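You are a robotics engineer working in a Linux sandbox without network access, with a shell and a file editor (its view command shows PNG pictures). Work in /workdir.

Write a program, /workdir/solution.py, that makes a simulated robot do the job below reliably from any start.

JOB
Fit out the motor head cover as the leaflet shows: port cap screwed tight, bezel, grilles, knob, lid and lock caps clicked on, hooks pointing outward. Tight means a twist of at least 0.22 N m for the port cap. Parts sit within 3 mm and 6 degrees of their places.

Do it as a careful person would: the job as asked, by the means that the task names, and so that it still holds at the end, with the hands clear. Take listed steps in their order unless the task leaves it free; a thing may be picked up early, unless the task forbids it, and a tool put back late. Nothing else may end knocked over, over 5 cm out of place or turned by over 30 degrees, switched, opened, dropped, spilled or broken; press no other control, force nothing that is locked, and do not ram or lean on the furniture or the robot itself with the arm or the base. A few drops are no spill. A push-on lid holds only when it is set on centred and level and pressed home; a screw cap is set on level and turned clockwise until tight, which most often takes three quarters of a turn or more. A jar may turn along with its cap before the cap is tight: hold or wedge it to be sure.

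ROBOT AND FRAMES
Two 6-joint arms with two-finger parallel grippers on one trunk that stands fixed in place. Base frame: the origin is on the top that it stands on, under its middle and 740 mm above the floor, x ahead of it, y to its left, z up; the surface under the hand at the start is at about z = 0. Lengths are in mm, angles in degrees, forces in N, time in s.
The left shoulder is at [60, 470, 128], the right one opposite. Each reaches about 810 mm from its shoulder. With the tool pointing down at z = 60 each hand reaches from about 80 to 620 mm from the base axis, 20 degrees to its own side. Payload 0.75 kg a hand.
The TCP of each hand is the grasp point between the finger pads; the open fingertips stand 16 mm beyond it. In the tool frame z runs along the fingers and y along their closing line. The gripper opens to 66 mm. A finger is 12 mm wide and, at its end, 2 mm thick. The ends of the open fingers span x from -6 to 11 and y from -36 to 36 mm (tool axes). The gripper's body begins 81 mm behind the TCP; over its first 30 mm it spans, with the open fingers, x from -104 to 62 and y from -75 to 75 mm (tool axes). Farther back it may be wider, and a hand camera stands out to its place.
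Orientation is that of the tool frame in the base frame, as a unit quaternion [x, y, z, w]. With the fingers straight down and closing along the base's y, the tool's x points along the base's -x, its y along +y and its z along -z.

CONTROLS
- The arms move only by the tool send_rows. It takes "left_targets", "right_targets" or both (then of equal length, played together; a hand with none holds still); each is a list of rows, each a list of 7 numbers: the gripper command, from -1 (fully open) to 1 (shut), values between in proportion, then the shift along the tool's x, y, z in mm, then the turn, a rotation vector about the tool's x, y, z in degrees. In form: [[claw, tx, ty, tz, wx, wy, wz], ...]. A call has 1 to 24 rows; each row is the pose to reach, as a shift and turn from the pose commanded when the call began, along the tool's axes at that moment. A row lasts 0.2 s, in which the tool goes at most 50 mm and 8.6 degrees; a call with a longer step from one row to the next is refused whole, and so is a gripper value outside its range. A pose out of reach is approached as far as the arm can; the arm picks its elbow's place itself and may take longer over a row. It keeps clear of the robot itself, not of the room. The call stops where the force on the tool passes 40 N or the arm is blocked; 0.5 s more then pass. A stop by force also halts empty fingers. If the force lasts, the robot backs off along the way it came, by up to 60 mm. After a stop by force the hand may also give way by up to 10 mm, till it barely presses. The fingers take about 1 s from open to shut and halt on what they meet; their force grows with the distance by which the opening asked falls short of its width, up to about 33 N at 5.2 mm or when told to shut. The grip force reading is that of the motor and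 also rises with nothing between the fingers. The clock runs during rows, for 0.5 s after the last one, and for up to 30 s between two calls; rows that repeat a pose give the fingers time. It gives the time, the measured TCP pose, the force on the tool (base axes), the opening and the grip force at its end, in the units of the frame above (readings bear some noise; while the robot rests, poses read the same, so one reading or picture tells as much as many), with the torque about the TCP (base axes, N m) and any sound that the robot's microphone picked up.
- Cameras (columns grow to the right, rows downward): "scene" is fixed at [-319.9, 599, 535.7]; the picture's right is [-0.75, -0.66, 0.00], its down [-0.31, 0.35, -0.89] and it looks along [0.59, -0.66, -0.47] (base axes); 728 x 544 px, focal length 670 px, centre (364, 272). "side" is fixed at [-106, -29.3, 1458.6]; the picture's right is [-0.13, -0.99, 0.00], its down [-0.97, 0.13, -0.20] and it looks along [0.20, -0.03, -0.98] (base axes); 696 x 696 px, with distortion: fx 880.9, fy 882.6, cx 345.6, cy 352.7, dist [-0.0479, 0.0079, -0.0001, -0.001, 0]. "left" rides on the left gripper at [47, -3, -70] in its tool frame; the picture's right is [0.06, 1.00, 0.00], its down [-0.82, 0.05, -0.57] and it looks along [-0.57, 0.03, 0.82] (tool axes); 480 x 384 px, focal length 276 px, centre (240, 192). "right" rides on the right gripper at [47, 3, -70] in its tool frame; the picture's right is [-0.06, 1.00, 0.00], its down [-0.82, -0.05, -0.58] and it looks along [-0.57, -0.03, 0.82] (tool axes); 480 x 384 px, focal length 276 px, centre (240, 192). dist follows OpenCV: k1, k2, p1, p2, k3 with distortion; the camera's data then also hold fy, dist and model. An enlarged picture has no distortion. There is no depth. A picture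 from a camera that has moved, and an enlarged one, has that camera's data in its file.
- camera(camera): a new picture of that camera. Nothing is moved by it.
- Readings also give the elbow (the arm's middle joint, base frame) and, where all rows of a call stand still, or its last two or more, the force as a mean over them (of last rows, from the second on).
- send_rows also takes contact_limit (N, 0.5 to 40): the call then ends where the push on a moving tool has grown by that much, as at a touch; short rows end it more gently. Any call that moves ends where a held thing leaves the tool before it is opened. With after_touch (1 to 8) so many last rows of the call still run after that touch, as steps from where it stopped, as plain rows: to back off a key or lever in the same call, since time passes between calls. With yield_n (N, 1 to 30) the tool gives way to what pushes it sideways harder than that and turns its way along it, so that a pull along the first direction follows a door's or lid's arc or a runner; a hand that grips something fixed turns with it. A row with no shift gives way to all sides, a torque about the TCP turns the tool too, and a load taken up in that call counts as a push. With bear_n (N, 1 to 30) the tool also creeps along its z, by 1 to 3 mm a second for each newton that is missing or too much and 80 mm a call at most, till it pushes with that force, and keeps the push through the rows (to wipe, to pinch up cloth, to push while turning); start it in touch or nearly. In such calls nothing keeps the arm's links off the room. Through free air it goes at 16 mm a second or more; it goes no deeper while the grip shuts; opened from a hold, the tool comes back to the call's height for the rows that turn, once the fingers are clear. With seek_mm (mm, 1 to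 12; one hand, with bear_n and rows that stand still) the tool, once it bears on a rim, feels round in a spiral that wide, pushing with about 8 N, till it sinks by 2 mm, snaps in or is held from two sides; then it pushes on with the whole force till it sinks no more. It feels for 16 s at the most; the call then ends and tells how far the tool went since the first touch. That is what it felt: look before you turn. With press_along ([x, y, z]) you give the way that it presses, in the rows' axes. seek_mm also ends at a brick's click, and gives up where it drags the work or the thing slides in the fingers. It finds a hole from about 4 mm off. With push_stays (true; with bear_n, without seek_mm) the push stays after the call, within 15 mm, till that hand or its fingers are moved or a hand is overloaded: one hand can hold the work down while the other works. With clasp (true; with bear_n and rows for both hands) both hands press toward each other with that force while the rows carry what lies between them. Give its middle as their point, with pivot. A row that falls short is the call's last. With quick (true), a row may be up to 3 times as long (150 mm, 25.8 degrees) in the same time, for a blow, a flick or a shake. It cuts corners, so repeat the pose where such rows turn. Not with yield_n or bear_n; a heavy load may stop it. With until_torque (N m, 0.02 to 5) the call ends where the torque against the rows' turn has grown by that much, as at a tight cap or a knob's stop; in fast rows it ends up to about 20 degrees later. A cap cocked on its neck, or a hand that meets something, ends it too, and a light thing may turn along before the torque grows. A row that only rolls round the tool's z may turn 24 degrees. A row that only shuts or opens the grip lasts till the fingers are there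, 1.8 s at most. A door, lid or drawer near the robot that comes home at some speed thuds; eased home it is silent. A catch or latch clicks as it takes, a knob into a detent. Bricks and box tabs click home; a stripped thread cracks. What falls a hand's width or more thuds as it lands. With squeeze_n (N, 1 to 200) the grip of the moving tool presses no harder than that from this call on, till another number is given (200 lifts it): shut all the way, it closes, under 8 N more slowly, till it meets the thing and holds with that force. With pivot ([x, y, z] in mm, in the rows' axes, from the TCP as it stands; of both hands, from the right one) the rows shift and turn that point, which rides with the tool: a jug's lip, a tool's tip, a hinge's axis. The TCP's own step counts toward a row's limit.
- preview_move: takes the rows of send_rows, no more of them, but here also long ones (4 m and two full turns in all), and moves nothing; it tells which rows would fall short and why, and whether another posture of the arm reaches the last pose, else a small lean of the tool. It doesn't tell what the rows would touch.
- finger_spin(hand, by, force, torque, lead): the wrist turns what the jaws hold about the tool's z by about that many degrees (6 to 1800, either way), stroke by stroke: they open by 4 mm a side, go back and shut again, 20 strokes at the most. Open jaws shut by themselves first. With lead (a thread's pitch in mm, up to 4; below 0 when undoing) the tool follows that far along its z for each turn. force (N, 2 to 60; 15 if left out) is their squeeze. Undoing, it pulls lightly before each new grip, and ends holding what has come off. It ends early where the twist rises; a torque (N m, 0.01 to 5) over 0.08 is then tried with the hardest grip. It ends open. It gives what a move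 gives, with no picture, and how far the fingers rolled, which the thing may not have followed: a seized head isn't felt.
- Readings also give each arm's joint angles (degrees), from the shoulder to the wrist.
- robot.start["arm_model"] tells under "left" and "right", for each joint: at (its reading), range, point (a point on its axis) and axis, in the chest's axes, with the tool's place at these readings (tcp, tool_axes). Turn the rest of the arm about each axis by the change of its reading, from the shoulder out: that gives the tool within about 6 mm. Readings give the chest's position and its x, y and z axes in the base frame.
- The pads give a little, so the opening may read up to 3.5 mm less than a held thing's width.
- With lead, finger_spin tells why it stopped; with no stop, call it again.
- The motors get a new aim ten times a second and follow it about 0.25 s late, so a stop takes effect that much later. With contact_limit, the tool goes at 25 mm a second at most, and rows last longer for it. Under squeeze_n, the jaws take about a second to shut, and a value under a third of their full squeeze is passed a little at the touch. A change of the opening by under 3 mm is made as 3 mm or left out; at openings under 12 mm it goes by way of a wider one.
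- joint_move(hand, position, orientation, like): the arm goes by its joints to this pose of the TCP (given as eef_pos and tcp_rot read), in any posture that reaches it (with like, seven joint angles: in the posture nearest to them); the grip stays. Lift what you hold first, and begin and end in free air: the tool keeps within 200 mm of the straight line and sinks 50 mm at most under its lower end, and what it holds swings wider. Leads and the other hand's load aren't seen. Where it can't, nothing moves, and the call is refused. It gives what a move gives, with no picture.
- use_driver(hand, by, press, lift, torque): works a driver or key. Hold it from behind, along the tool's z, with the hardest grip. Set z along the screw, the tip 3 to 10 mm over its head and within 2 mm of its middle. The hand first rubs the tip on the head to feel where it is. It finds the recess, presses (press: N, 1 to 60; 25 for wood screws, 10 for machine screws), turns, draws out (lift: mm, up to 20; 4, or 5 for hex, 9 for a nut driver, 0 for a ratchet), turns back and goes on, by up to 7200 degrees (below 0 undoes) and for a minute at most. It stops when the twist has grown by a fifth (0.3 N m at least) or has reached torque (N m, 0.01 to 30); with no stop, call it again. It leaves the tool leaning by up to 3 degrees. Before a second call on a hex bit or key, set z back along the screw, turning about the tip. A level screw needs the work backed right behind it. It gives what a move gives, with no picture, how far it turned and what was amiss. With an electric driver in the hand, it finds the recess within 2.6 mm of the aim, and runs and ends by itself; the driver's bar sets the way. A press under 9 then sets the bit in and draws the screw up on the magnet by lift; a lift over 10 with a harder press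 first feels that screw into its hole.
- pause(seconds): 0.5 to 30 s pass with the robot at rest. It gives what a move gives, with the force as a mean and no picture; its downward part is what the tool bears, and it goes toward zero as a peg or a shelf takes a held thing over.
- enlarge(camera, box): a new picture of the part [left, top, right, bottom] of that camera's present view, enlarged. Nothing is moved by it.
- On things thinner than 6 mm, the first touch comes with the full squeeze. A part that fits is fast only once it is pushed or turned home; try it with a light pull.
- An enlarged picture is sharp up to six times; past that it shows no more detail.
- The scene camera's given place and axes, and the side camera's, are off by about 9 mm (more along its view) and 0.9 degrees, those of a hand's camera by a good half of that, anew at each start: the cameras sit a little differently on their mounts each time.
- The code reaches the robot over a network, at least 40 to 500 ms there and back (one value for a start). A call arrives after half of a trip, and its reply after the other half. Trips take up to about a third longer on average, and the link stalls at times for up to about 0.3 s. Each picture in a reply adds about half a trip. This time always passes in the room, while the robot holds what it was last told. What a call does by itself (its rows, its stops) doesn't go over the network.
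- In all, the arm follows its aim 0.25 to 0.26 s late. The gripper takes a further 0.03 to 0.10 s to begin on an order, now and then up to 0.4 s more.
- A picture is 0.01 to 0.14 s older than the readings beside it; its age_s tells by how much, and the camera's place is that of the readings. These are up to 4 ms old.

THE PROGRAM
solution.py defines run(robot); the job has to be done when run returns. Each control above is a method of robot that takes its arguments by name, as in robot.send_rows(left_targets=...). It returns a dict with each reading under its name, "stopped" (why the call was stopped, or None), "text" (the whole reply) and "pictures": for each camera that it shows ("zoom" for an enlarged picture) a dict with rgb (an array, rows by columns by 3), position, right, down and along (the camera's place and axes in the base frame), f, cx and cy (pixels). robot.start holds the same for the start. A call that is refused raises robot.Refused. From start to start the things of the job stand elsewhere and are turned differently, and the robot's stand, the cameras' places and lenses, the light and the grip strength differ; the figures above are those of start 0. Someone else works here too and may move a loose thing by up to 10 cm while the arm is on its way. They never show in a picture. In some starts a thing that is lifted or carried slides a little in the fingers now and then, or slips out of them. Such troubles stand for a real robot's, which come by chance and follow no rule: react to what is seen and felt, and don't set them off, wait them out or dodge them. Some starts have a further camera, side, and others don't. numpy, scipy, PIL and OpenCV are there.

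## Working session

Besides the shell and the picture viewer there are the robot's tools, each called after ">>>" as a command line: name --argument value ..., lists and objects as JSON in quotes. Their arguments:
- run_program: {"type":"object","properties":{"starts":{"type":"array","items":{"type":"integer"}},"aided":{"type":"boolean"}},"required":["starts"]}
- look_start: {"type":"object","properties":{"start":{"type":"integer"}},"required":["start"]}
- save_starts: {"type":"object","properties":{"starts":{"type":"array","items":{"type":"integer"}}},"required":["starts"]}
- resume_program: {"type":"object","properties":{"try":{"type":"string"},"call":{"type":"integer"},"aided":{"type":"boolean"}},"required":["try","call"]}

Start 0 reads:
t: 0.0
left_eef_pos: [347.0, 61.3, 231.3]
left_tcp_rot: [0.004, 1.0, 0.01, -0.007]
left_ft_force: [-0.2, 0.3, -0.8]
left_moment: [-0.03, -0.03, 0.01]
left_opening: 65.9
left_finger_force: 0.1
left_joint angles: [54.9, 34.0, 0.0, 39.0, 0.0, 108.4, 54.4]
left_elbow: [184.9, 292.0, 342.9]
right_eef_pos: [307.8, -173.5, 233.5]
right_tcp_rot: [-0.003, 1.0, -0.008, -0.006]
right_ft_force: [0.4, -0.2, -0.1]
right_moment: [0.02, 0.02, -0.01]
right_opening: 65.9
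right_finger_force: 0.1
right_joint angles: [50.1, 6.1, 0.0, 81.4, 0.0, 93.7, 49.8]
right_elbow: [118.0, -400.0, 420.0]
chest position: [-0.1, -0.0, 128.0]
chest axes: [[1.0, -0.0004, 0.0], [0.0004, 1.0, 0.0], [0.0, 0.0, 1.0]]
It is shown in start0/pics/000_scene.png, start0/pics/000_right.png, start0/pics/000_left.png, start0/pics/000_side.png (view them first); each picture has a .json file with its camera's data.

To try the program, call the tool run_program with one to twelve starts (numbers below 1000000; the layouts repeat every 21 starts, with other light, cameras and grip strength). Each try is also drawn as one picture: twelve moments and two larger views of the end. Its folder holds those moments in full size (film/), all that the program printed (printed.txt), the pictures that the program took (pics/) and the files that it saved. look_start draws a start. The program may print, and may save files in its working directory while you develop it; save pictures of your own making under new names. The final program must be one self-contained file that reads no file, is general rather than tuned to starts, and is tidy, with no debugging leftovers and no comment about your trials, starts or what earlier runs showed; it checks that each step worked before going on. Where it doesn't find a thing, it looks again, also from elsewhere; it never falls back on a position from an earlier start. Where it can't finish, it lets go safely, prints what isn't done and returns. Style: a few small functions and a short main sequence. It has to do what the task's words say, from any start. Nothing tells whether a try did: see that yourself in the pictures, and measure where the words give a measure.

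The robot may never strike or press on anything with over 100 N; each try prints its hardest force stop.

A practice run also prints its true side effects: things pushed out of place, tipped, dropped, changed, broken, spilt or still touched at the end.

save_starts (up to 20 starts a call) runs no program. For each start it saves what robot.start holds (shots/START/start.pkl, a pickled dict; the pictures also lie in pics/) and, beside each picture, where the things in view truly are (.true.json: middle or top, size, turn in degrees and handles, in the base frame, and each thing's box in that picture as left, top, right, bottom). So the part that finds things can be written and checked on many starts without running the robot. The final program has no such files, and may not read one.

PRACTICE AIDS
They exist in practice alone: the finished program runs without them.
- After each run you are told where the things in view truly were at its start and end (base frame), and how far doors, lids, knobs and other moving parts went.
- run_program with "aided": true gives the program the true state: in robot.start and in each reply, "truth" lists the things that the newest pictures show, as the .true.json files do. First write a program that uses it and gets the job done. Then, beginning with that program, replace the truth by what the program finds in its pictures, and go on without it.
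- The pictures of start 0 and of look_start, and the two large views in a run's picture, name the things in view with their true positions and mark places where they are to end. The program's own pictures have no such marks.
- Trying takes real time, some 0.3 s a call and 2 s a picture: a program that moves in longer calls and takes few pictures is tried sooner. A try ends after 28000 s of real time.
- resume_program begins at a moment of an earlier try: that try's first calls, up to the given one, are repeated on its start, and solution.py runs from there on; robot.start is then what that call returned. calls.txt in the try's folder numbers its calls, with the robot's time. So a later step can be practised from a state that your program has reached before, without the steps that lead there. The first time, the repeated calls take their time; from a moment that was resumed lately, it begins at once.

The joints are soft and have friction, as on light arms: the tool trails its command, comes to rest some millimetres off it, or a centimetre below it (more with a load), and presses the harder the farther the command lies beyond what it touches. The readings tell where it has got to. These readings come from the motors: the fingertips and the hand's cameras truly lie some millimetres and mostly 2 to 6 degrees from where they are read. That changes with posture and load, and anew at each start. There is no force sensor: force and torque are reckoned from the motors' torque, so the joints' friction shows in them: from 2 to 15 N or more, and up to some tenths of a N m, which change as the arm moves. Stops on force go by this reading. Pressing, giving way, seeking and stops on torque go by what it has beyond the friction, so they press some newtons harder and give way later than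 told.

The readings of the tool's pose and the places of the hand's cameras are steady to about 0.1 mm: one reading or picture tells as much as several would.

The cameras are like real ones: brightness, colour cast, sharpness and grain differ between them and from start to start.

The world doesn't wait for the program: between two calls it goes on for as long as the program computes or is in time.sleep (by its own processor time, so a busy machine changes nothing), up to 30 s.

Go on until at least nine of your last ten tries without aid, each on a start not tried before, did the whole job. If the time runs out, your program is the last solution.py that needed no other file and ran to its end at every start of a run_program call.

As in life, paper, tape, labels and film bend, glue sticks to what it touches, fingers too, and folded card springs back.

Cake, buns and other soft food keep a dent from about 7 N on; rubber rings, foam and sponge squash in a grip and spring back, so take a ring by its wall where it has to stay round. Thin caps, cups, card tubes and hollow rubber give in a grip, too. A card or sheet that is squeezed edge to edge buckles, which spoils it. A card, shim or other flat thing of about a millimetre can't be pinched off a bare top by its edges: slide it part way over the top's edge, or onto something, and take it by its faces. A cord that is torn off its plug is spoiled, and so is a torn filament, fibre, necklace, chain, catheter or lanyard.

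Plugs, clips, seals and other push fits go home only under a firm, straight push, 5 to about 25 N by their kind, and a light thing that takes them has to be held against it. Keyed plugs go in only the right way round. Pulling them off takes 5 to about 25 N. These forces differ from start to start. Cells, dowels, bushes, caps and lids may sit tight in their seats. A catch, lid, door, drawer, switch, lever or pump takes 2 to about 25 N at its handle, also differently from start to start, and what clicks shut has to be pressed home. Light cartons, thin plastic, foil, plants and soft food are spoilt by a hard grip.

```bash
cd /workdir && ls -laR . | head -50 && for f in start0/pics/*.json; do echo $f; cat $f; echo; done; nproc; free -g; python3 -c "import cv2, scipy, numpy; print(cv2.__version__, scipy.__version__, numpy.__version__)"
```

```text
.:
total 16
drwxr-xr-x  4 agent agent 4096 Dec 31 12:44 .
drwxr-xr-x 22 root  root  4096 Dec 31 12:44 ..
drwxr-xr-x  2 agent agent 4096 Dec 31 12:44 pics
drwxr-xr-x  3 agent agent 4096 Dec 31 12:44 start0

./pics:
total 8
drwxr-xr-x 2 agent agent 4096 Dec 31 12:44 .
drwxr-xr-x 4 agent agent 4096 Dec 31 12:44 ..

./start0:
total 12
drwxr-xr-x 3 agent agent 4096 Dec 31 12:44 .
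drwxr-xr-x 4 agent agent 4096 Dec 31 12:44 ..
drwxr-xr-x 2 agent agent 4096 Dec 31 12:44 pics

./start0/pics:
total 1756
drwxr-xr-x 2 agent agent   4096 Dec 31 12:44 .
drwxr-xr-x 3 agent agent   4096 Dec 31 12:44 ..
-rw-r--r-- 1 agent agent    194 Jan  1  1970 000_left.json
-rw-r--r-- 1 agent agent 262101 Jan  1  1970 000_left.png
-rw-r--r-- 1 agent agent    197 Jan  1  1970 000_right.json
-rw-r--r-- 1 agent agent 309579 Jan  1  1970 000_right.png
-rw-r--r-- 1 agent agent    195 Jan  1  1970 000_scene.json
-rw-r--r-- 1 agent agent 584484 Jan  1  1970 000_scene.png
-rw-r--r-- 1 agent agent    276 Jan  1  1970 000_side.json
-rw-r--r-- 1 agent agent 612150 Jan  1  1970 000_side.png
start0/pics/000_left.json
{"position": [300.8, 57.5, 302.1], "right": [-0.0504, 0.9985, 0.0208], "down": [0.8253, 0.0299, 0.5638], "along": [0.5624, 0.0455, -0.8256], "f": 276.2, "cx": 240.0, "cy": 192.0, "age_s": 0.046}
start0/pics/000_right.json
{"position": [261.8, -169.2, 304.5], "right": [0.0554, 0.9984, -0.0157], "down": [0.824, -0.0368, 0.5653], "along": [0.5638, -0.0443, -0.8248], "f": 276.2, "cx": 240.0, "cy": 192.0, "age_s": 0.045}
start0/pics/000_scene.json
{"position": [-319.9, 599.0, 535.7], "right": [-0.75, -0.6614, 0.0], "down": [-0.3079, 0.3491, -0.8851], "along": [0.5854, -0.6638, -0.4655], "f": 669.5, "cx": 364.0, "cy": 272.0, "age_s": 0.073}
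start0/pics/000_side.json
{"position": [-106.0, -29.3, 1458.6], "right": [-0.1289, -0.9917, 0.0], "down": [-0.9707, 0.1262, -0.2047], "along": [0.203, -0.0264, -0.9788], "f": 880.9, "cx": 345.6, "cy": 352.7, "fy": 882.6, "dist": [-0.0479, 0.0079, -0.0001, -0.001, 0], "model": "radial", "age_s": 0.083}
2
               total        used        free      shared  buff/cache   available
Mem:               3           0           3           0           0           3
Swap:              0           0           0
4.12.0 1.16.1 2.3.5
```

View /workdir/start0/pics/000_scene.png

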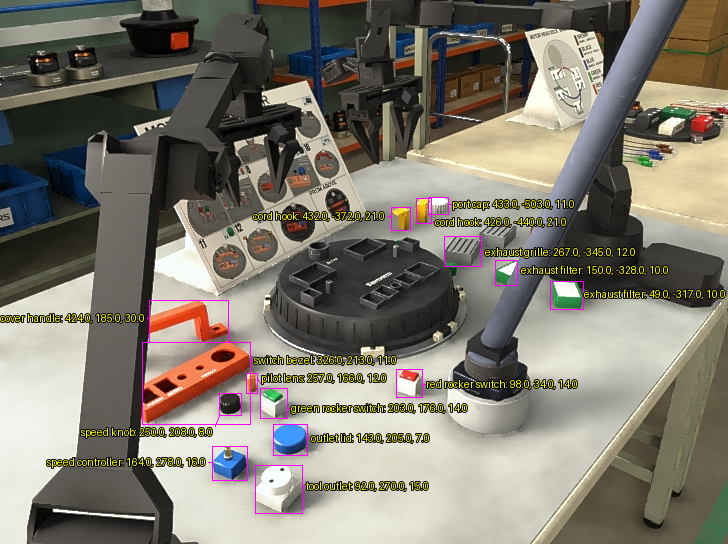

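View /workdir/start0/pics/000_side.png

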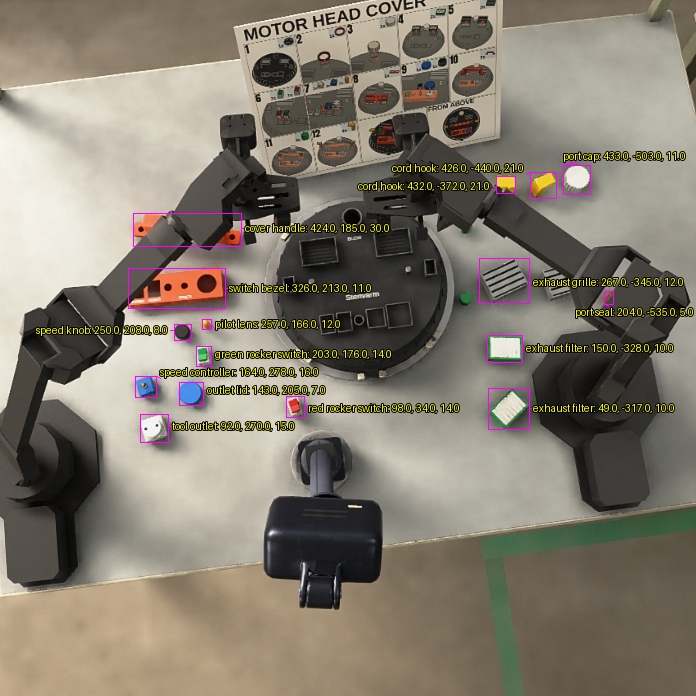

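View /workdir/start0/pics/000_left.png

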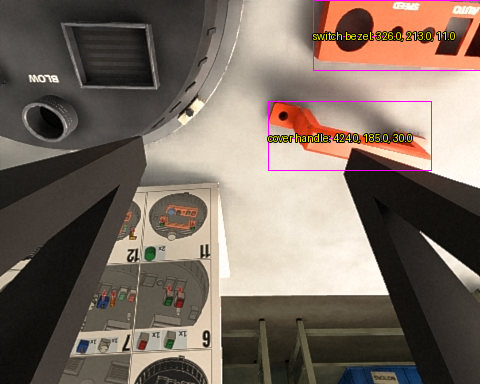

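View /workdir/start0/pics/000_right.png

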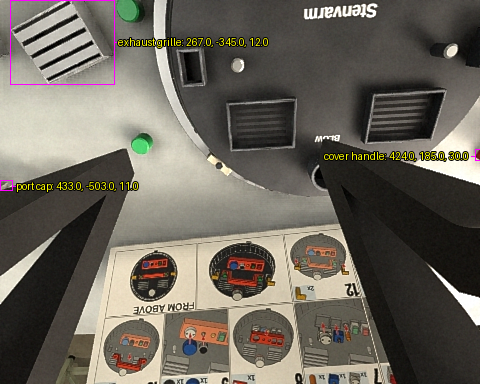

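>>> save_starts --starts '[0,1,2,3,4,5,6,7,8,9,10,11,12,13,14,15,16,17,18,19]'

```text
shots/0: start.pkl, pics/000_scene.true.json, pics/000_right.true.json, pics/000_left.true.json, pics/000_side.true.json
shots/1: start.pkl, pics/000_scene.true.json, pics/000_right.true.json, pics/000_left.true.json, pics/000_side.true.json
shots/2: start.pkl, pics/000_scene.true.json, pics/000_right.true.json, pics/000_left.true.json, pics/000_side.true.json
shots/3: start.pkl, pics/000_scene.true.json, pics/000_right.true.json, pics/000_left.true.json, pics/000_side.true.json
shots/4: start.pkl, pics/000_scene.true.json, pics/000_right.true.json, pics/000_left.true.json, pics/000_side.true.json
shots/5: start.pkl, pics/000_scene.true.json, pics/000_right.true.json, pics/000_left.true.json, pics/000_side.true.json
shots/6: start.pkl, pics/000_scene.true.json, pics/000_right.true.json, pics/000_left.true.json, pics/000_side.true.json
shots/7: start.pkl, pics/000_scene.true.json, pics/000_right.true.json, pics/000_left.true.json, pics/000_side.true.json
shots/8: start.pkl, pics/000_scene.true.json, pics/000_right.true.json, pics/000_left.true.json, pics/000_side.true.json
shots/9: start.pkl, pics/000_scene.true.json, pics/000_right.true.json, pics/000_left.true.json, pics/000_side.true.json
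shots/10: start.pkl, pics/000_scene.true.json, pics/000_right.true.json, pics/000_left.true.json, pics/000_side.true.json
shots/11: start.pkl, pics/000_scene.true.json, pics/000_right.true.json, pics/000_left.true.json, pics/000_side.true.json
shots/12: start.pkl, pics/000_scene.true.json, pics/000_right.true.json, pics/000_left.true.json, pics/000_side.true.json
shots/13: start.pkl, pics/000_scene.true.json, pics/000_right.true.json, pics/000_left.true.json, pics/000_side.true.json
shots/14: start.pkl, pics/000_scene.true.json, pics/000_right.true.json, pics/000_left.true.json, pics/000_side.true.json
shots/15: start.pkl, pics/000_scene.true.json, pics/000_right.true.json, pics/000_left.true.json, pics/000_side.true.json
shots/16: start.pkl, pics/000_scene.true.json, pics/000_right.true.json, pics/000_left.true.json, pics/000_side.true.json
shots/17: start.pkl, pics/000_scene.true.json, pics/000_right.true.json, pics/000_left.true.json, pics/000_side.true.json
shots/18: start.pkl, pics/000_scene.true.json, pics/000_right.true.json, pics/000_left.true.json, pics/000_side.true.json
shots/19: start.pkl, pics/000_scene.true.json, pics/000_right.true.json, pics/000_left.true.json, pics/000_side.true.json
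```

```bash
cd /workdir && ls shots shots/0 shots/0/pics; cat shots/0/pics/*side*.true.json
```

```text
shots:
0
1
10
11
12
13
14
15
16
17
18
19
2
3
4
5
6
7
8
9

shots/0:
pics
start.pkl

shots/0/pics:
000_left.json
000_left.png
000_left.true.json
000_right.json
000_right.png
000_right.true.json
000_scene.json
000_scene.png
000_scene.true.json
000_side.json
000_side.png
000_side.true.json
{"time_s": 0.0, "things": [{"name": "red rocker switch", "centre": [98.0, 34.0, 14.0], "size": [20.0, 28.0, 27.0], "yaw": -77.0, "tilt": 0, "foot_top_z": [0.0, 27.0], "box": [286, 396, 304, 417]}, {"name": "green rocker switch", "centre": [203.0, 176.0, 14.0], "size": [20.0, 28.0, 27.0], "yaw": -89.0, "tilt": 0, "foot_top_z": [0.0, 27.0], "box": [196, 346, 211, 366]}, {"name": "pilot lens", "centre": [257.0, 166.0, 12.0], "size": [12.0, 12.0, 24.0], "yaw": -80.0, "tilt": 0, "foot_top_z": [0.0, 24.0], "box": [202, 319, 211, 329]}, {"name": "speed controller", "centre": [164.0, 278.0, 16.0], "size": [26.0, 28.0, 32.0], "yaw": -77.0, "tilt": 0, "foot_top_z": [0.0, 32.0], "box": [135, 376, 156, 397]}, {"name": "tool outlet", "centre": [92.0, 270.0, 15.0], "size": [36.0, 36.0, 30.0], "yaw": -79.0, "tilt": 0, "foot_top_z": [0.0, 30.0], "box": [140, 414, 168, 442]}, {"name": "port seal", "centre": [204.0, -535.0, 5.0], "size": [46.0, 46.0, 9.0], "yaw": -110.0, "tilt": 0, "foot_top_z": [0.0, 9.0], "box": [604, 291, 613, 304]}, {"name": "cover handle", "centre": [424.0, 185.0, 30.0], "size": [186.0, 24.0, 60.0], "yaw": -103.0, "tilt": 0, "foot_top_z": [0.0, 60.0], "handles": [[424.0, 185.0, 51.0]], "box": [133, 213, 241, 246]}, {"name": "exhaust filter", "centre": [150.0, -328.0, 10.0], "size": [55.0, 39.0, 20.0], "yaw": -99.0, "tilt": 0, "foot_top_z": [0.0, 20.0], "box": [487, 335, 522, 362]},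 {"name": "cord hook", "centre": [432.0, -372.0, 21.0], "size": [33.0, 22.0, 42.0], "yaw": 81.0, "tilt": 0, "foot_top_z": [0.0, 42.0], "box": [496, 176, 515, 193]}, {"name": "exhaust filter", "centre": [49.0, -317.0, 10.0], "size": [55.0, 39.0, 20.0], "yaw": -54.0, "tilt": 0, "foot_top_z": [0.0, 20.0], "box": [488, 388, 529, 429]}, {"name": "cord hook", "centre": [426.0, -440.0, 21.0], "size": [33.0, 22.0, 42.0], "yaw": -72.0, "tilt": 0, "foot_top_z": [0.0, 42.0], "box": [530, 172, 556, 198]}, {"name": "switch bezel", "centre": [326.0, 213.0, 11.0], "size": [162.0, 50.0, 21.0], "yaw": -92.0, "tilt": 0, "foot_top_z": [0.0, 21.0], "box": [128, 268, 225, 308]}, {"name": "speed knob", "centre": [250.0, 208.0, 8.0], "size": [26.0, 26.0, 16.0], "yaw": -115.0, "tilt": 0, "foot_top_z": [0.0, 16.0], "box": [174, 324, 191, 340]}, {"name": "outlet lid", "centre": [143.0, 205.0, 7.0], "size": [39.0, 39.0, 14.0], "yaw": -102.0, "tilt": 0, "foot_top_z": [0.0, 14.0], "box": [179, 382, 203, 405]}, {"name": "port cap", "centre": [433.0, -503.0, 11.0], "size": [44.0, 44.0, 22.0], "yaw": -72.0, "tilt": 0, "foot_top_z": [0.0, 22.0], "box": [563, 165, 590, 194]}, {"name": "exhaust grille", "centre": [267.0, -345.0, 12.0], "size": [66.0, 50.0, 24.0], "yaw": -72.0, "tilt": 0, "foot_top_z": [0.0, 24.0], "box": [479, 258, 529, 303]}]}
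```

```bash
cd /workdir && python3 -c "
import pickle,json
s=pickle.load(open('shots/0/start.pkl','rb'))
for k,v in s.items():
    if k=='pictures':
        for c,p in v.items(): print(c,{a:(b if a!='rgb' else b.shape) for a,b in p.items()})
    else: print(k,v)
import glob
for st in range(20):
    names={}
    for f in glob.glob(f'shots/{st}/pics/*.true.json'):
        for t in json.load(open(f))['things']:
            names[(t['name'],tuple(t.get('centre',t.get('top',[]))))]=t
    print(st,len(names))
    if st<2:
      for k in sorted(names): print('   ',{a:b for a,b in names[k].items() if a!='box'})
"
```

```text
stopped None
text t: 0.0
left_eef_pos: [347.0, 61.3, 231.3]
left_tcp_rot: [0.004, 1.0, 0.01, -0.007]
left_ft_force: [-0.2, 0.3, -0.8]
left_moment: [-0.03, -0.03, 0.01]
left_opening: 65.9
left_finger_force: 0.1
left_joint angles: [54.9, 34.0, 0.0, 39.0, 0.0, 108.4, 54.4]
left_elbow: [184.9, 292.0, 342.9]
right_eef_pos: [307.8, -173.5, 233.5]
right_tcp_rot: [-0.003, 1.0, -0.008, -0.006]
right_ft_force: [0.4, -0.2, -0.1]
right_moment: [0.02, 0.02, -0.01]
right_opening: 65.9
right_finger_force: 0.1
right_joint angles: [50.1, 6.1, 0.0, 81.4, 0.0, 93.7, 49.8]
right_elbow: [118.0, -400.0, 420.0]
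chest position: [-0.1, -0.0, 128.0]
chest axes: [[1.0, -0.0004, 0.0], [0.0004, 1.0, 0.0], [0.0, 0.0, 1.0]]
t 0.0
left_eef_pos [347.0, 61.3, 231.3]
left_tcp_rot [0.004, 1.0, 0.01, -0.007]
left_ft_force [-0.2, 0.3, -0.8]
left_moment [-0.03, -0.03, 0.01]
left_opening 65.9
left_finger_force 0.1
left_joint angles [54.9, 34.0, 0.0, 39.0, 0.0, 108.4, 54.4]
left_elbow [184.9, 292.0, 342.9]
right_eef_pos [307.8, -173.5, 233.5]
right_tcp_rot [-0.003, 1.0, -0.008, -0.006]
right_ft_force [0.4, -0.2, -0.1]
right_moment [0.02, 0.02, -0.01]
right_opening 65.9
right_finger_force 0.1
right_joint angles [50.1, 6.1, 0.0, 81.4, 0.0, 93.7, 49.8]
right_elbow [118.0, -400.0, 420.0]
chest position [-0.1, -0.0, 128.0]
chest axes [[1.0, -0.0004, 0.0], [0.0004, 1.0, 0.0], [0.0, 0.0, 1.0]]
scene {'position': array([-319.9,  599. ,  535.7]), 'right': array([-0.75  , -0.6614,  0.    ]), 'down': array([-0.3079,  0.3491, -0.8851]), 'along': array([ 0.5854, -0.6638, -0.4655]), 'f': 669.5, 'cx': 364.0, 'cy': 272.0, 'age_s': 0.073, 'rgb': (544, 728, 3)}
right {'position': array([ 261.8, -169.2,  304.5]), 'right': array([ 0.0554,  0.9984, -0.0157]), 'down': array([ 0.824 , -0.0368,  0.5653]), 'along': array([ 0.5638, -0.0443, -0.8248]), 'f': 276.2, 'cx': 240.0, 'cy': 192.0, 'age_s': 0.045, 'rgb': (384, 480, 3)}
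left {'position': array([300.8,  57.5, 302.1]), 'right': array([-0.0504,  0.9985,  0.0208]), 'down': array([0.8253, 0.0299, 0.5638]), 'along': array([ 0.5624,  0.0455, -0.8256]), 'f': 276.2, 'cx': 240.0, 'cy': 192.0, 'age_s': 0.046, 'rgb': (384, 480, 3)}
side {'position': array([-106. ,  -29.3, 1458.6]), 'right': array([-0.1289, -0.9917,  0.    ]), 'down': array([-0.9707,  0.1262, -0.2047]), 'along': array([ 0.203 , -0.0264, -0.9788]), 'f': 880.9, 'cx': 345.6, 'cy': 352.7, 'fy': 882.6, 'dist': array([-0.0479,  0.0079, -0.0001, -0.001 ,  0.    ]), 'model': 'radial', 'age_s': 0.083, 'rgb': (696, 696, 3)}
arm_model {'left': {'at': [54.91, 34.01, 0.0, 38.99, 0.04, 108.41, 54.41], 'range': [[-175.0, 175.0], [-104.0, 70.0], [0.0, 0.0], [2.0, 178.0], [-175.0, 175.0], [-105.0, 126.0], [-175.0, 175.0]], 'point': [[60.0, 470.0, -48.0], [60.0, 470.0, 0.0], [60.0, 470.0, 0.0], [184.8, 292.3, 215.4], [294.8, 135.8, 273.9], [349.7, 57.5, 303.1], [348.2, 59.6, 198.4]], 'axis': [[0.0, 0.0, -1.0], [0.8183, 0.5748, 0.0], [0.0, 0.0, 0.0], [0.8183, 0.5748, 0.0], [-0.5497, 0.7825, -0.2924], [0.8184, 0.5746, -0.0007], [0.0147, -0.0197, 0.9997]], 'slides': [False, False, False, False, False, False, False], 'tcp': [346.9, 61.5, 103.4], 'tool_axes': [[-0.9999, 0.008, 0.0141], [0.0083, 0.9998, 0.0196], [-0.0139, 0.0197, -0.9997]]}, 'right': {'at': [50.15, 6.06, 0.0, 81.42, -0.02, 93.66, 49.8], 'range': [[-175.0, 175.0], [-104.0, 70.0], [0.0, 0.0], [2.0, 178.0], [-175.0, 175.0], [-105.0, 126.0], [-175.0, 175.0]], 'point': [[60.0, -470.0, -48.0], [60.0, -470.0, 0.0], [60.0, -470.0, 0.0], [118.2, -400.2, 292.1], [246.3, -246.9, 300.9], [310.3, -170.2, 305.3], [309.0, -171.8, 200.6]], 'axis': [[0.0, 0.0, 1.0], [-0.7677, 0.6408, 0.0], [0.0, 0.0, 0.0], [-0.7677, 0.6408, 0.0], [0.6402, 0.7669, 0.0441],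 [-0.7677, 0.6408, -0.0004], [-0.0123, -0.0154, -0.9998]], 'slides': [False, False, False, False, False, False, False], 'tcp': [307.9, -173.2, 105.6], 'tool_axes': [[-0.9999, -0.0051, 0.0116], [-0.0053, 0.9999, -0.0153], [-0.0116, -0.0154, -0.9998]]}}
0 16
    {'name': 'cord hook', 'centre': [426.0, -440.0, 21.0], 'size': [33.0, 22.0, 42.0], 'yaw': -72.0, 'tilt': 0, 'foot_top_z': [0.0, 42.0]}
    {'name': 'cord hook', 'centre': [432.0, -372.0, 21.0], 'size': [33.0, 22.0, 42.0], 'yaw': 81.0, 'tilt': 0, 'foot_top_z': [0.0, 42.0]}
    {'name': 'cover handle', 'centre': [424.0, 185.0, 30.0], 'size': [186.0, 24.0, 60.0], 'yaw': -103.0, 'tilt': 0, 'foot_top_z': [0.0, 60.0], 'handles': [[424.0, 185.0, 51.0]]}
    {'name': 'exhaust filter', 'centre': [49.0, -317.0, 10.0], 'size': [55.0, 39.0, 20.0], 'yaw': -54.0, 'tilt': 0, 'foot_top_z': [0.0, 20.0]}
    {'name': 'exhaust filter', 'centre': [150.0, -328.0, 10.0], 'size': [55.0, 39.0, 20.0], 'yaw': -99.0, 'tilt': 0, 'foot_top_z': [0.0, 20.0]}
    {'name': 'exhaust grille', 'centre': [267.0, -345.0, 12.0], 'size': [66.0, 50.0, 24.0], 'yaw': -72.0, 'tilt': 0, 'foot_top_z': [0.0, 24.0]}
    {'name': 'green rocker switch', 'centre': [203.0, 176.0, 14.0], 'size': [20.0, 28.0, 27.0], 'yaw': -89.0, 'tilt': 0, 'foot_top_z': [0.0, 27.0]}
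    {'name': 'outlet lid', 'centre': [143.0, 205.0, 7.0], 'size': [39.0, 39.0, 14.0], 'yaw': -102.0, 'tilt': 0, 'foot_top_z': [0.0, 14.0]}
    {'name': 'pilot lens', 'centre': [257.0, 166.0, 12.0], 'size': [12.0, 12.0, 24.0], 'yaw': -80.0, 'tilt': 0, 'foot_top_z': [0.0, 24.0]}
    {'name': 'port cap', 'centre': [433.0, -503.0, 11.0], 'size': [44.0, 44.0, 22.0], 'yaw': -72.0, 'tilt': 0, 'foot_top_z': [0.0, 22.0]}
    {'name': 'port seal', 'centre': [204.0, -535.0, 5.0], 'size': [46.0, 46.0, 9.0], 'yaw': -110.0, 'tilt': 0, 'foot_top_z': [0.0, 9.0]}
    {'name': 'red rocker switch', 'centre': [98.0, 34.0, 14.0], 'size': [20.0, 28.0, 27.0], 'yaw': -77.0, 'tilt': 0, 'foot_top_z': [0.0, 27.0]}
    {'name': 'speed controller', 'centre': [164.0, 278.0, 16.0], 'size': [26.0, 28.0, 32.0], 'yaw': -77.0, 'tilt': 0, 'foot_top_z': [0.0, 32.0]}
    {'name': 'speed knob', 'centre': [250.0, 208.0, 8.0], 'size': [26.0, 26.0, 16.0], 'yaw': -115.0, 'tilt': 0, 'foot_top_z': [0.0, 16.0]}
    {'name': 'switch bezel', 'centre': [326.0, 213.0, 11.0], 'size': [162.0, 50.0, 21.0], 'yaw': -92.0, 'tilt': 0, 'foot_top_z': [0.0, 21.0]}
    {'name': 'tool outlet', 'centre': [92.0, 270.0, 15.0], 'size': [36.0, 36.0, 30.0], 'yaw': -79.0, 'tilt': 0, 'foot_top_z': [0.0, 30.0]}
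1 16
    {'name': 'cord hook', 'centre': [464.0, -273.0, 21.0], 'size': [33.0, 22.0, 42.0], 'yaw': 76.0, 'tilt': 0, 'foot_top_z': [0.0, 42.0]}
    {'name': 'cord hook', 'centre': [468.0, -343.0, 21.0], 'size': [33.0, 22.0, 42.0], 'yaw': -93.0, 'tilt': 0, 'foot_top_z': [0.0, 42.0]}
    {'name': 'cover handle', 'centre': [449.0, 216.0, 30.0], 'size': [186.0, 24.0, 60.0], 'yaw': -86.0, 'tilt': 0, 'foot_top_z': [0.0, 60.0], 'handles': [[449.0, 216.0, 51.0]]}
    {'name': 'exhaust filter', 'centre': [133.0, -261.0, 10.0], 'size': [55.0, 39.0, 20.0], 'yaw': -68.0, 'tilt': 0, 'foot_top_z': [0.0, 20.0]}
    {'name': 'exhaust filter', 'centre': [210.0, -265.0, 10.0], 'size': [55.0, 39.0, 20.0], 'yaw': -58.0, 'tilt': 0, 'foot_top_z': [0.0, 20.0]}
    {'name': 'exhaust grille', 'centre': [318.0, -270.0, 12.0], 'size': [66.0, 50.0, 24.0], 'yaw': -106.0, 'tilt': 0, 'foot_top_z': [0.0, 24.0]}
    {'name': 'green rocker switch', 'centre': [263.0, 131.0, 14.0], 'size': [20.0, 28.0, 27.0], 'yaw': -80.0, 'tilt': 0, 'foot_top_z': [0.0, 27.0]}
    {'name': 'outlet lid', 'centre': [214.0, 201.0, 7.0], 'size': [39.0, 39.0, 14.0], 'yaw': -98.0, 'tilt': 0, 'foot_top_z': [0.0, 14.0]}
    {'name': 'pilot lens', 'centre': [283.0, 180.0, 12.0], 'size': [12.0, 12.0, 24.0], 'yaw': -83.0, 'tilt': 0, 'foot_top_z': [0.0, 24.0]}
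    {'name': 'port cap', 'centre': [446.0, -450.0, 11.0], 'size': [44.0, 44.0, 22.0], 'yaw': -111.0, 'tilt': 0, 'foot_top_z': [0.0, 22.0]}
    {'name': 'port seal', 'centre': [231.0, -379.0, 5.0], 'size': [46.0, 46.0, 9.0], 'yaw': -112.0, 'tilt': 0, 'foot_top_z': [0.0, 9.0]}
    {'name': 'red rocker switch', 'centre': [111.0, 64.0, 14.0], 'size': [20.0, 28.0, 27.0], 'yaw': -124.0, 'tilt': 0, 'foot_top_z': [0.0, 27.0]}
    {'name': 'speed controller', 'centre': [115.0, 155.0, 16.0], 'size': [26.0, 28.0, 32.0], 'yaw': -58.0, 'tilt': 0, 'foot_top_z': [0.0, 32.0]}
    {'name': 'speed knob', 'centre': [216.0, 133.0, 8.0], 'size': [26.0, 26.0, 16.0], 'yaw': -87.0, 'tilt': 0, 'foot_top_z': [0.0, 16.0]}
    {'name': 'switch bezel', 'centre': [374.0, 252.0, 11.0], 'size': [162.0, 50.0, 21.0], 'yaw': -94.0, 'tilt': 0, 'foot_top_z': [0.0, 21.0]}
    {'name': 'tool outlet', 'centre': [101.0, 309.0, 15.0], 'size': [36.0, 36.0, 30.0], 'yaw': -86.0, 'tilt': 0, 'foot_top_z': [0.0, 30.0]}
2 16
3 16
4 16
5 16
6 16
7 16
8 16
9 16
10 16
11 16
12 16
13 16
14 16
15 16
16 16
17 16
18 16
19 16
```

>>> save_starts --starts '[20,21,22,23,24,25,26,27,28,29,30,31,32,33,34,35,36,37,38,39]'

```text
shots/20: start.pkl, pics/000_scene.true.json, pics/000_right.true.json, pics/000_left.true.json, pics/000_side.true.json
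shots/21: start.pkl, pics/000_scene.true.json, pics/000_right.true.json, pics/000_left.true.json, pics/000_side.true.json
shots/22: start.pkl, pics/000_scene.true.json, pics/000_right.true.json, pics/000_left.true.json, pics/000_side.true.json
shots/23: start.pkl, pics/000_scene.true.json, pics/000_right.true.json, pics/000_left.true.json, pics/000_side.true.json
shots/24: start.pkl, pics/000_scene.true.json, pics/000_right.true.json, pics/000_left.true.json, pics/000_side.true.json
shots/25: start.pkl, pics/000_scene.true.json, pics/000_right.true.json, pics/000_left.true.json, pics/000_side.true.json
shots/26: start.pkl, pics/000_scene.true.json, pics/000_right.true.json, pics/000_left.true.json, pics/000_side.true.json
shots/27: start.pkl, pics/000_scene.true.json, pics/000_right.true.json, pics/000_left.true.json, pics/000_side.true.json
shots/28: start.pkl, pics/000_scene.true.json, pics/000_right.true.json, pics/000_left.true.json, pics/000_side.true.json
shots/29: start.pkl, pics/000_scene.true.json, pics/000_right.true.json, pics/000_left.true.json, pics/000_side.true.json
shots/30: start.pkl, pics/000_scene.true.json, pics/000_right.true.json, pics/000_left.true.json, pics/000_side.true.json
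shots/31: start.pkl, pics/000_scene.true.json, pics/000_right.true.json, pics/000_left.true.json, pics/000_side.true.json
shots/32: start.pkl, pics/000_scene.true.json, pics/000_right.true.json, pics/000_left.true.json, pics/000_side.true.json
shots/33: start.pkl, pics/000_scene.true.json, pics/000_right.true.json, pics/000_left.true.json, pics/000_side.true.json
shots/34: start.pkl, pics/000_scene.true.json, pics/000_right.true.json, pics/000_left.true.json, pics/000_side.true.json
shots/35: start.pkl, pics/000_scene.true.json, pics/000_right.true.json, pics/000_left.true.json, pics/000_side.true.json
shots/36: start.pkl, pics/000_scene.true.json, pics/000_right.true.json, pics/000_left.true.json, pics/000_side.true.json
shots/37: start.pkl, pics/000_scene.true.json, pics/000_right.true.json, pics/000_left.true.json, pics/000_side.true.json
shots/38: start.pkl, pics/000_scene.true.json, pics/000_right.true.json, pics/000_left.true.json, pics/000_side.true.json
shots/39: start.pkl, pics/000_scene.true.json, pics/000_right.true.json, pics/000_left.true.json, pics/000_side.true.json
```

```bash
cd /workdir && cat > solution.py <<'EOF'
import numpy as np, pickle
from PIL import Image
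def run(robot):
    print([a for a in dir(robot) if not a.startswith('_')])
    print(robot.start.get('truth'))
    # arms out to the sides
    L=[[-1,0,12*(i+1),-2*(i+1),0,0,0] for i in range(24)]
    R=[[-1,0,-12*(i+1),-2*(i+1),0,0,0] for i in range(24)]
    r=robot.send_rows(left_targets=L,right_targets=R)
    print(r['text']); print(r.keys(), r['pictures'].keys())
    boxes={'a':[230,0,370,100],'b':[340,0,500,100],'c':[240,70,380,180],'d':[350,50,510,170], 'cover':[255,180,465,390]}
    for k,b in boxes.items():
        r=robot.enlarge(camera='side',box=b)
        p=r['pictures']['zoom']
        print(r['text'],{a:(b if a!='rgb' else b.shape) for a,b in p.items()})
        Image.fromarray(p['rgb']).save(f'zoom_{k}.png')
    r=robot.camera(camera='side')
    print(r.keys(), r.get('truth'))
EOF
python3 - <<'EOF'
from PIL import Image
ims=[Image.open(f'/workdir/shots/{i}/pics/000_side.png').resize((464,464)) for i in range(1,13)]
W=Image.new('RGB',(464*4,464*3))
for i,m in enumerate(ims): W.paste(m,((i%4)*464,(i//4)*464))
W.save('/workdir/pics/m_side.png')
EOF
```

```text
(no output)
```

>>> run_program --starts '[0]' --aided true

```text
start 0: the program ran to its end; ended at 9 s after 7 calls; force stops 0; side effects: none; picture: runs/003_start0/film.png
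truly, at the start (base frame, mm): red rocker switch middle [98.0, 34.0, 14.0], turned -77.0 degrees; green rocker switch middle [203.0, 176.0, 14.0], turned -89.0 degrees; pilot lens middle [257.0, 166.0, 12.0], turned -80.0 degrees; speed controller middle [164.0, 278.0, 16.0], turned -77.0 degrees; tool outlet middle [92.0, 270.0, 15.0], turned -79.0 degrees; port seal middle [204.0, -535.0, 5.0], turned -110.0 degrees; cover handle middle [424.0, 185.0, 30.0], turned -103.0 degrees; exhaust filter middle [150.0, -328.0, 10.0], turned -99.0 degrees; cord hook middle [432.0, -372.0, 21.0], turned 81.0 degrees; exhaust filter middle [49.0, -317.0, 10.0], turned -54.0 degrees; cord hook middle [426.0, -440.0, 21.0], turned -72.0 degrees; switch bezel middle [326.0, 213.0, 11.0], turned -92.0 degrees; speed knob middle [250.0, 208.0, 8.0], turned -115.0 degrees; outlet lid middle [143.0, 205.0, 7.0], turned -102.0 degrees; port cap middle [433.0, -503.0, 11.0], turned -72.0 degrees; exhaust grille middle [267.0, -345.0, 12.0], turned -72.0 degrees
truly, at the end (base frame, mm): red rocker switch middle [98.0, 34.0, 14.0], turned -77.0 degrees; green rocker switch middle [203.0, 176.0, 14.0], turned -89.0 degrees; pilot lens middle [257.0, 166.0, 12.0], turned -80.0 degrees; speed controller middle [164.0, 278.0, 16.0], turned -77.0 degrees; tool outlet middle [92.0, 270.0, 15.0], turned -79.0 degrees; port seal middle [204.0, -535.0, 5.0], turned -110.0 degrees; cover handle middle [424.0, 185.0, 30.0], turned -103.0 degrees; exhaust filter middle [150.0, -328.0, 10.0], turned -99.0 degrees; cord hook middle [432.0, -372.0, 21.0], turned 81.0 degrees; exhaust filter middle [49.0, -317.0, 10.0], turned -54.0 degrees; cord hook middle [426.0, -440.0, 21.0], turned -72.0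 degrees; switch bezel middle [326.0, 213.0, 11.0], turned -92.0 degrees; speed knob middle [250.0, 208.0, 8.0], turned -115.0 degrees; outlet lid middle [143.0, 205.0, 7.0], turned -102.0 degrees; port cap middle [433.0, -503.0, 11.0], turned -72.0 degrees; exhaust grille middle [267.0, -345.0, 12.0], turned -72.0 degrees
89, -0.9917,  0.    ]), 'down': array([-0.9707,  0.1262, -0.2047]), 'along': array([ 0.203 , -0.0264, -0.9788]), 'f': 2911.2, 'cx': 299.8, 'cy': 571.9, 'age_s': 0.063, 'rgb': (696, 696, 3)}
dict_keys(['stopped', 'text', 'taken', 'truth', 'pictures']) [{'name': 'red rocker switch', 'centre': [98.0, 34.0, 14.0], 'size': [20.0, 28.0, 27.0], 'yaw': -77.0, 'tilt': 0, 'foot_top_z': [0.0, 27.0]}, {'name': 'green rocker switch', 'centre': [203.0, 176.0, 14.0], 'size': [20.0, 28.0, 27.0], 'yaw': -89.0, 'tilt': 0, 'foot_top_z': [0.0, 27.0]}, {'name': 'pilot lens', 'centre': [257.0, 166.0, 12.0], 'size': [12.0, 12.0, 24.0], 'yaw': -80.0, 'tilt': 0, 'foot_top_z': [0.0, 24.0]}, {'name': 'speed controller', 'centre': [164.0, 278.0, 16.0], 'size': [26.0, 28.0, 32.0], 'yaw': -77.0, 'tilt': 0, 'foot_top_z': [0.0, 32.0]}, {'name': 'tool outlet', 'centre': [92.0, 270.0, 15.0], 'size': [36.0, 36.0, 30.0], 'yaw': -79.0, 'tilt': 0, 'foot_top_z': [0.0, 30.0]}, {'name': 'port seal', 'centre': [204.0, -535.0, 5.0], 'size': [46.0, 46.0, 9.0], 'yaw': -110.0, 'tilt': 0, 'foot_top_z': [0.0, 9.0]}, {'name': 'cover handle', 'centre': [424.0, 185.0, 30.0], 'size': [186.0, 24.0, 60.0], 'yaw': -103.0, 'tilt': 0, 'foot_top_z': [0.0, 60.0], 'handles': [[424.0, 185.0, 51.0]]}, {'name': 'exhaust filter', 'centre': [150.0, -328.0, 10.0], 'size': [55.0, 39.0, 20.0], 'yaw': -99.0, 'tilt': 0, 'foot_top_z': [0.0, 20.0]}, {'name': 'cord hook', 'centre': [432.0, -372.0, 21.0], 'size': [33.0, 22.0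, 42.0], 'yaw': 81.0, 'tilt': 0, 'foot_top_z': [0.0, 42.0]}, {'name': 'exhaust filter', 'centre': [49.0, -317.0, 10.0], 'size': [55.0, 39.0, 20.0], 'yaw': -54.0, 'tilt': 0, 'foot_top_z': [0.0, 20.0]}, {'name': 'cord hook', 'centre': [426.0, -440.0, 21.0], 'size': [33.0, 22.0, 42.0], 'yaw': -72.0, 'tilt': 0, 'foot_top_z': [0.0, 42.0]}, {'name': 'switch bezel', 'centre': [326.0, 213.0, 11.0], 'size': [162.0, 50.0, 21.0], 'yaw': -92.0, 'tilt': 0, 'foot_top_z': [0.0, 21.0]}, {'name': 'speed knob', 'centre': [250.0, 208.0, 8.0], 'size': [26.0, 26.0, 16.0], 'yaw': -115.0, 'tilt': 0, 'foot_top_z': [0.0, 16.0]}, {'name': 'outlet lid', 'centre': [143.0, 205.0, 7.0], 'size': [39.0, 39.0, 14.0], 'yaw': -102.0, 'tilt': 0, 'foot_top_z': [0.0, 14.0]}, {'name': 'port cap', 'centre': [433.0, -503.0, 11.0], 'size': [44.0, 44.0, 22.0], 'yaw': -72.0, 'tilt': 0, 'foot_top_z': [0.0, 22.0]}, {'name': 'exhaust grille', 'centre': [267.0, -345.0, 12.0], 'size': [66.0, 50.0, 24.0], 'yaw': -72.0, 'tilt': 0, 'foot_top_z': [0.0, 24.0]}]
```

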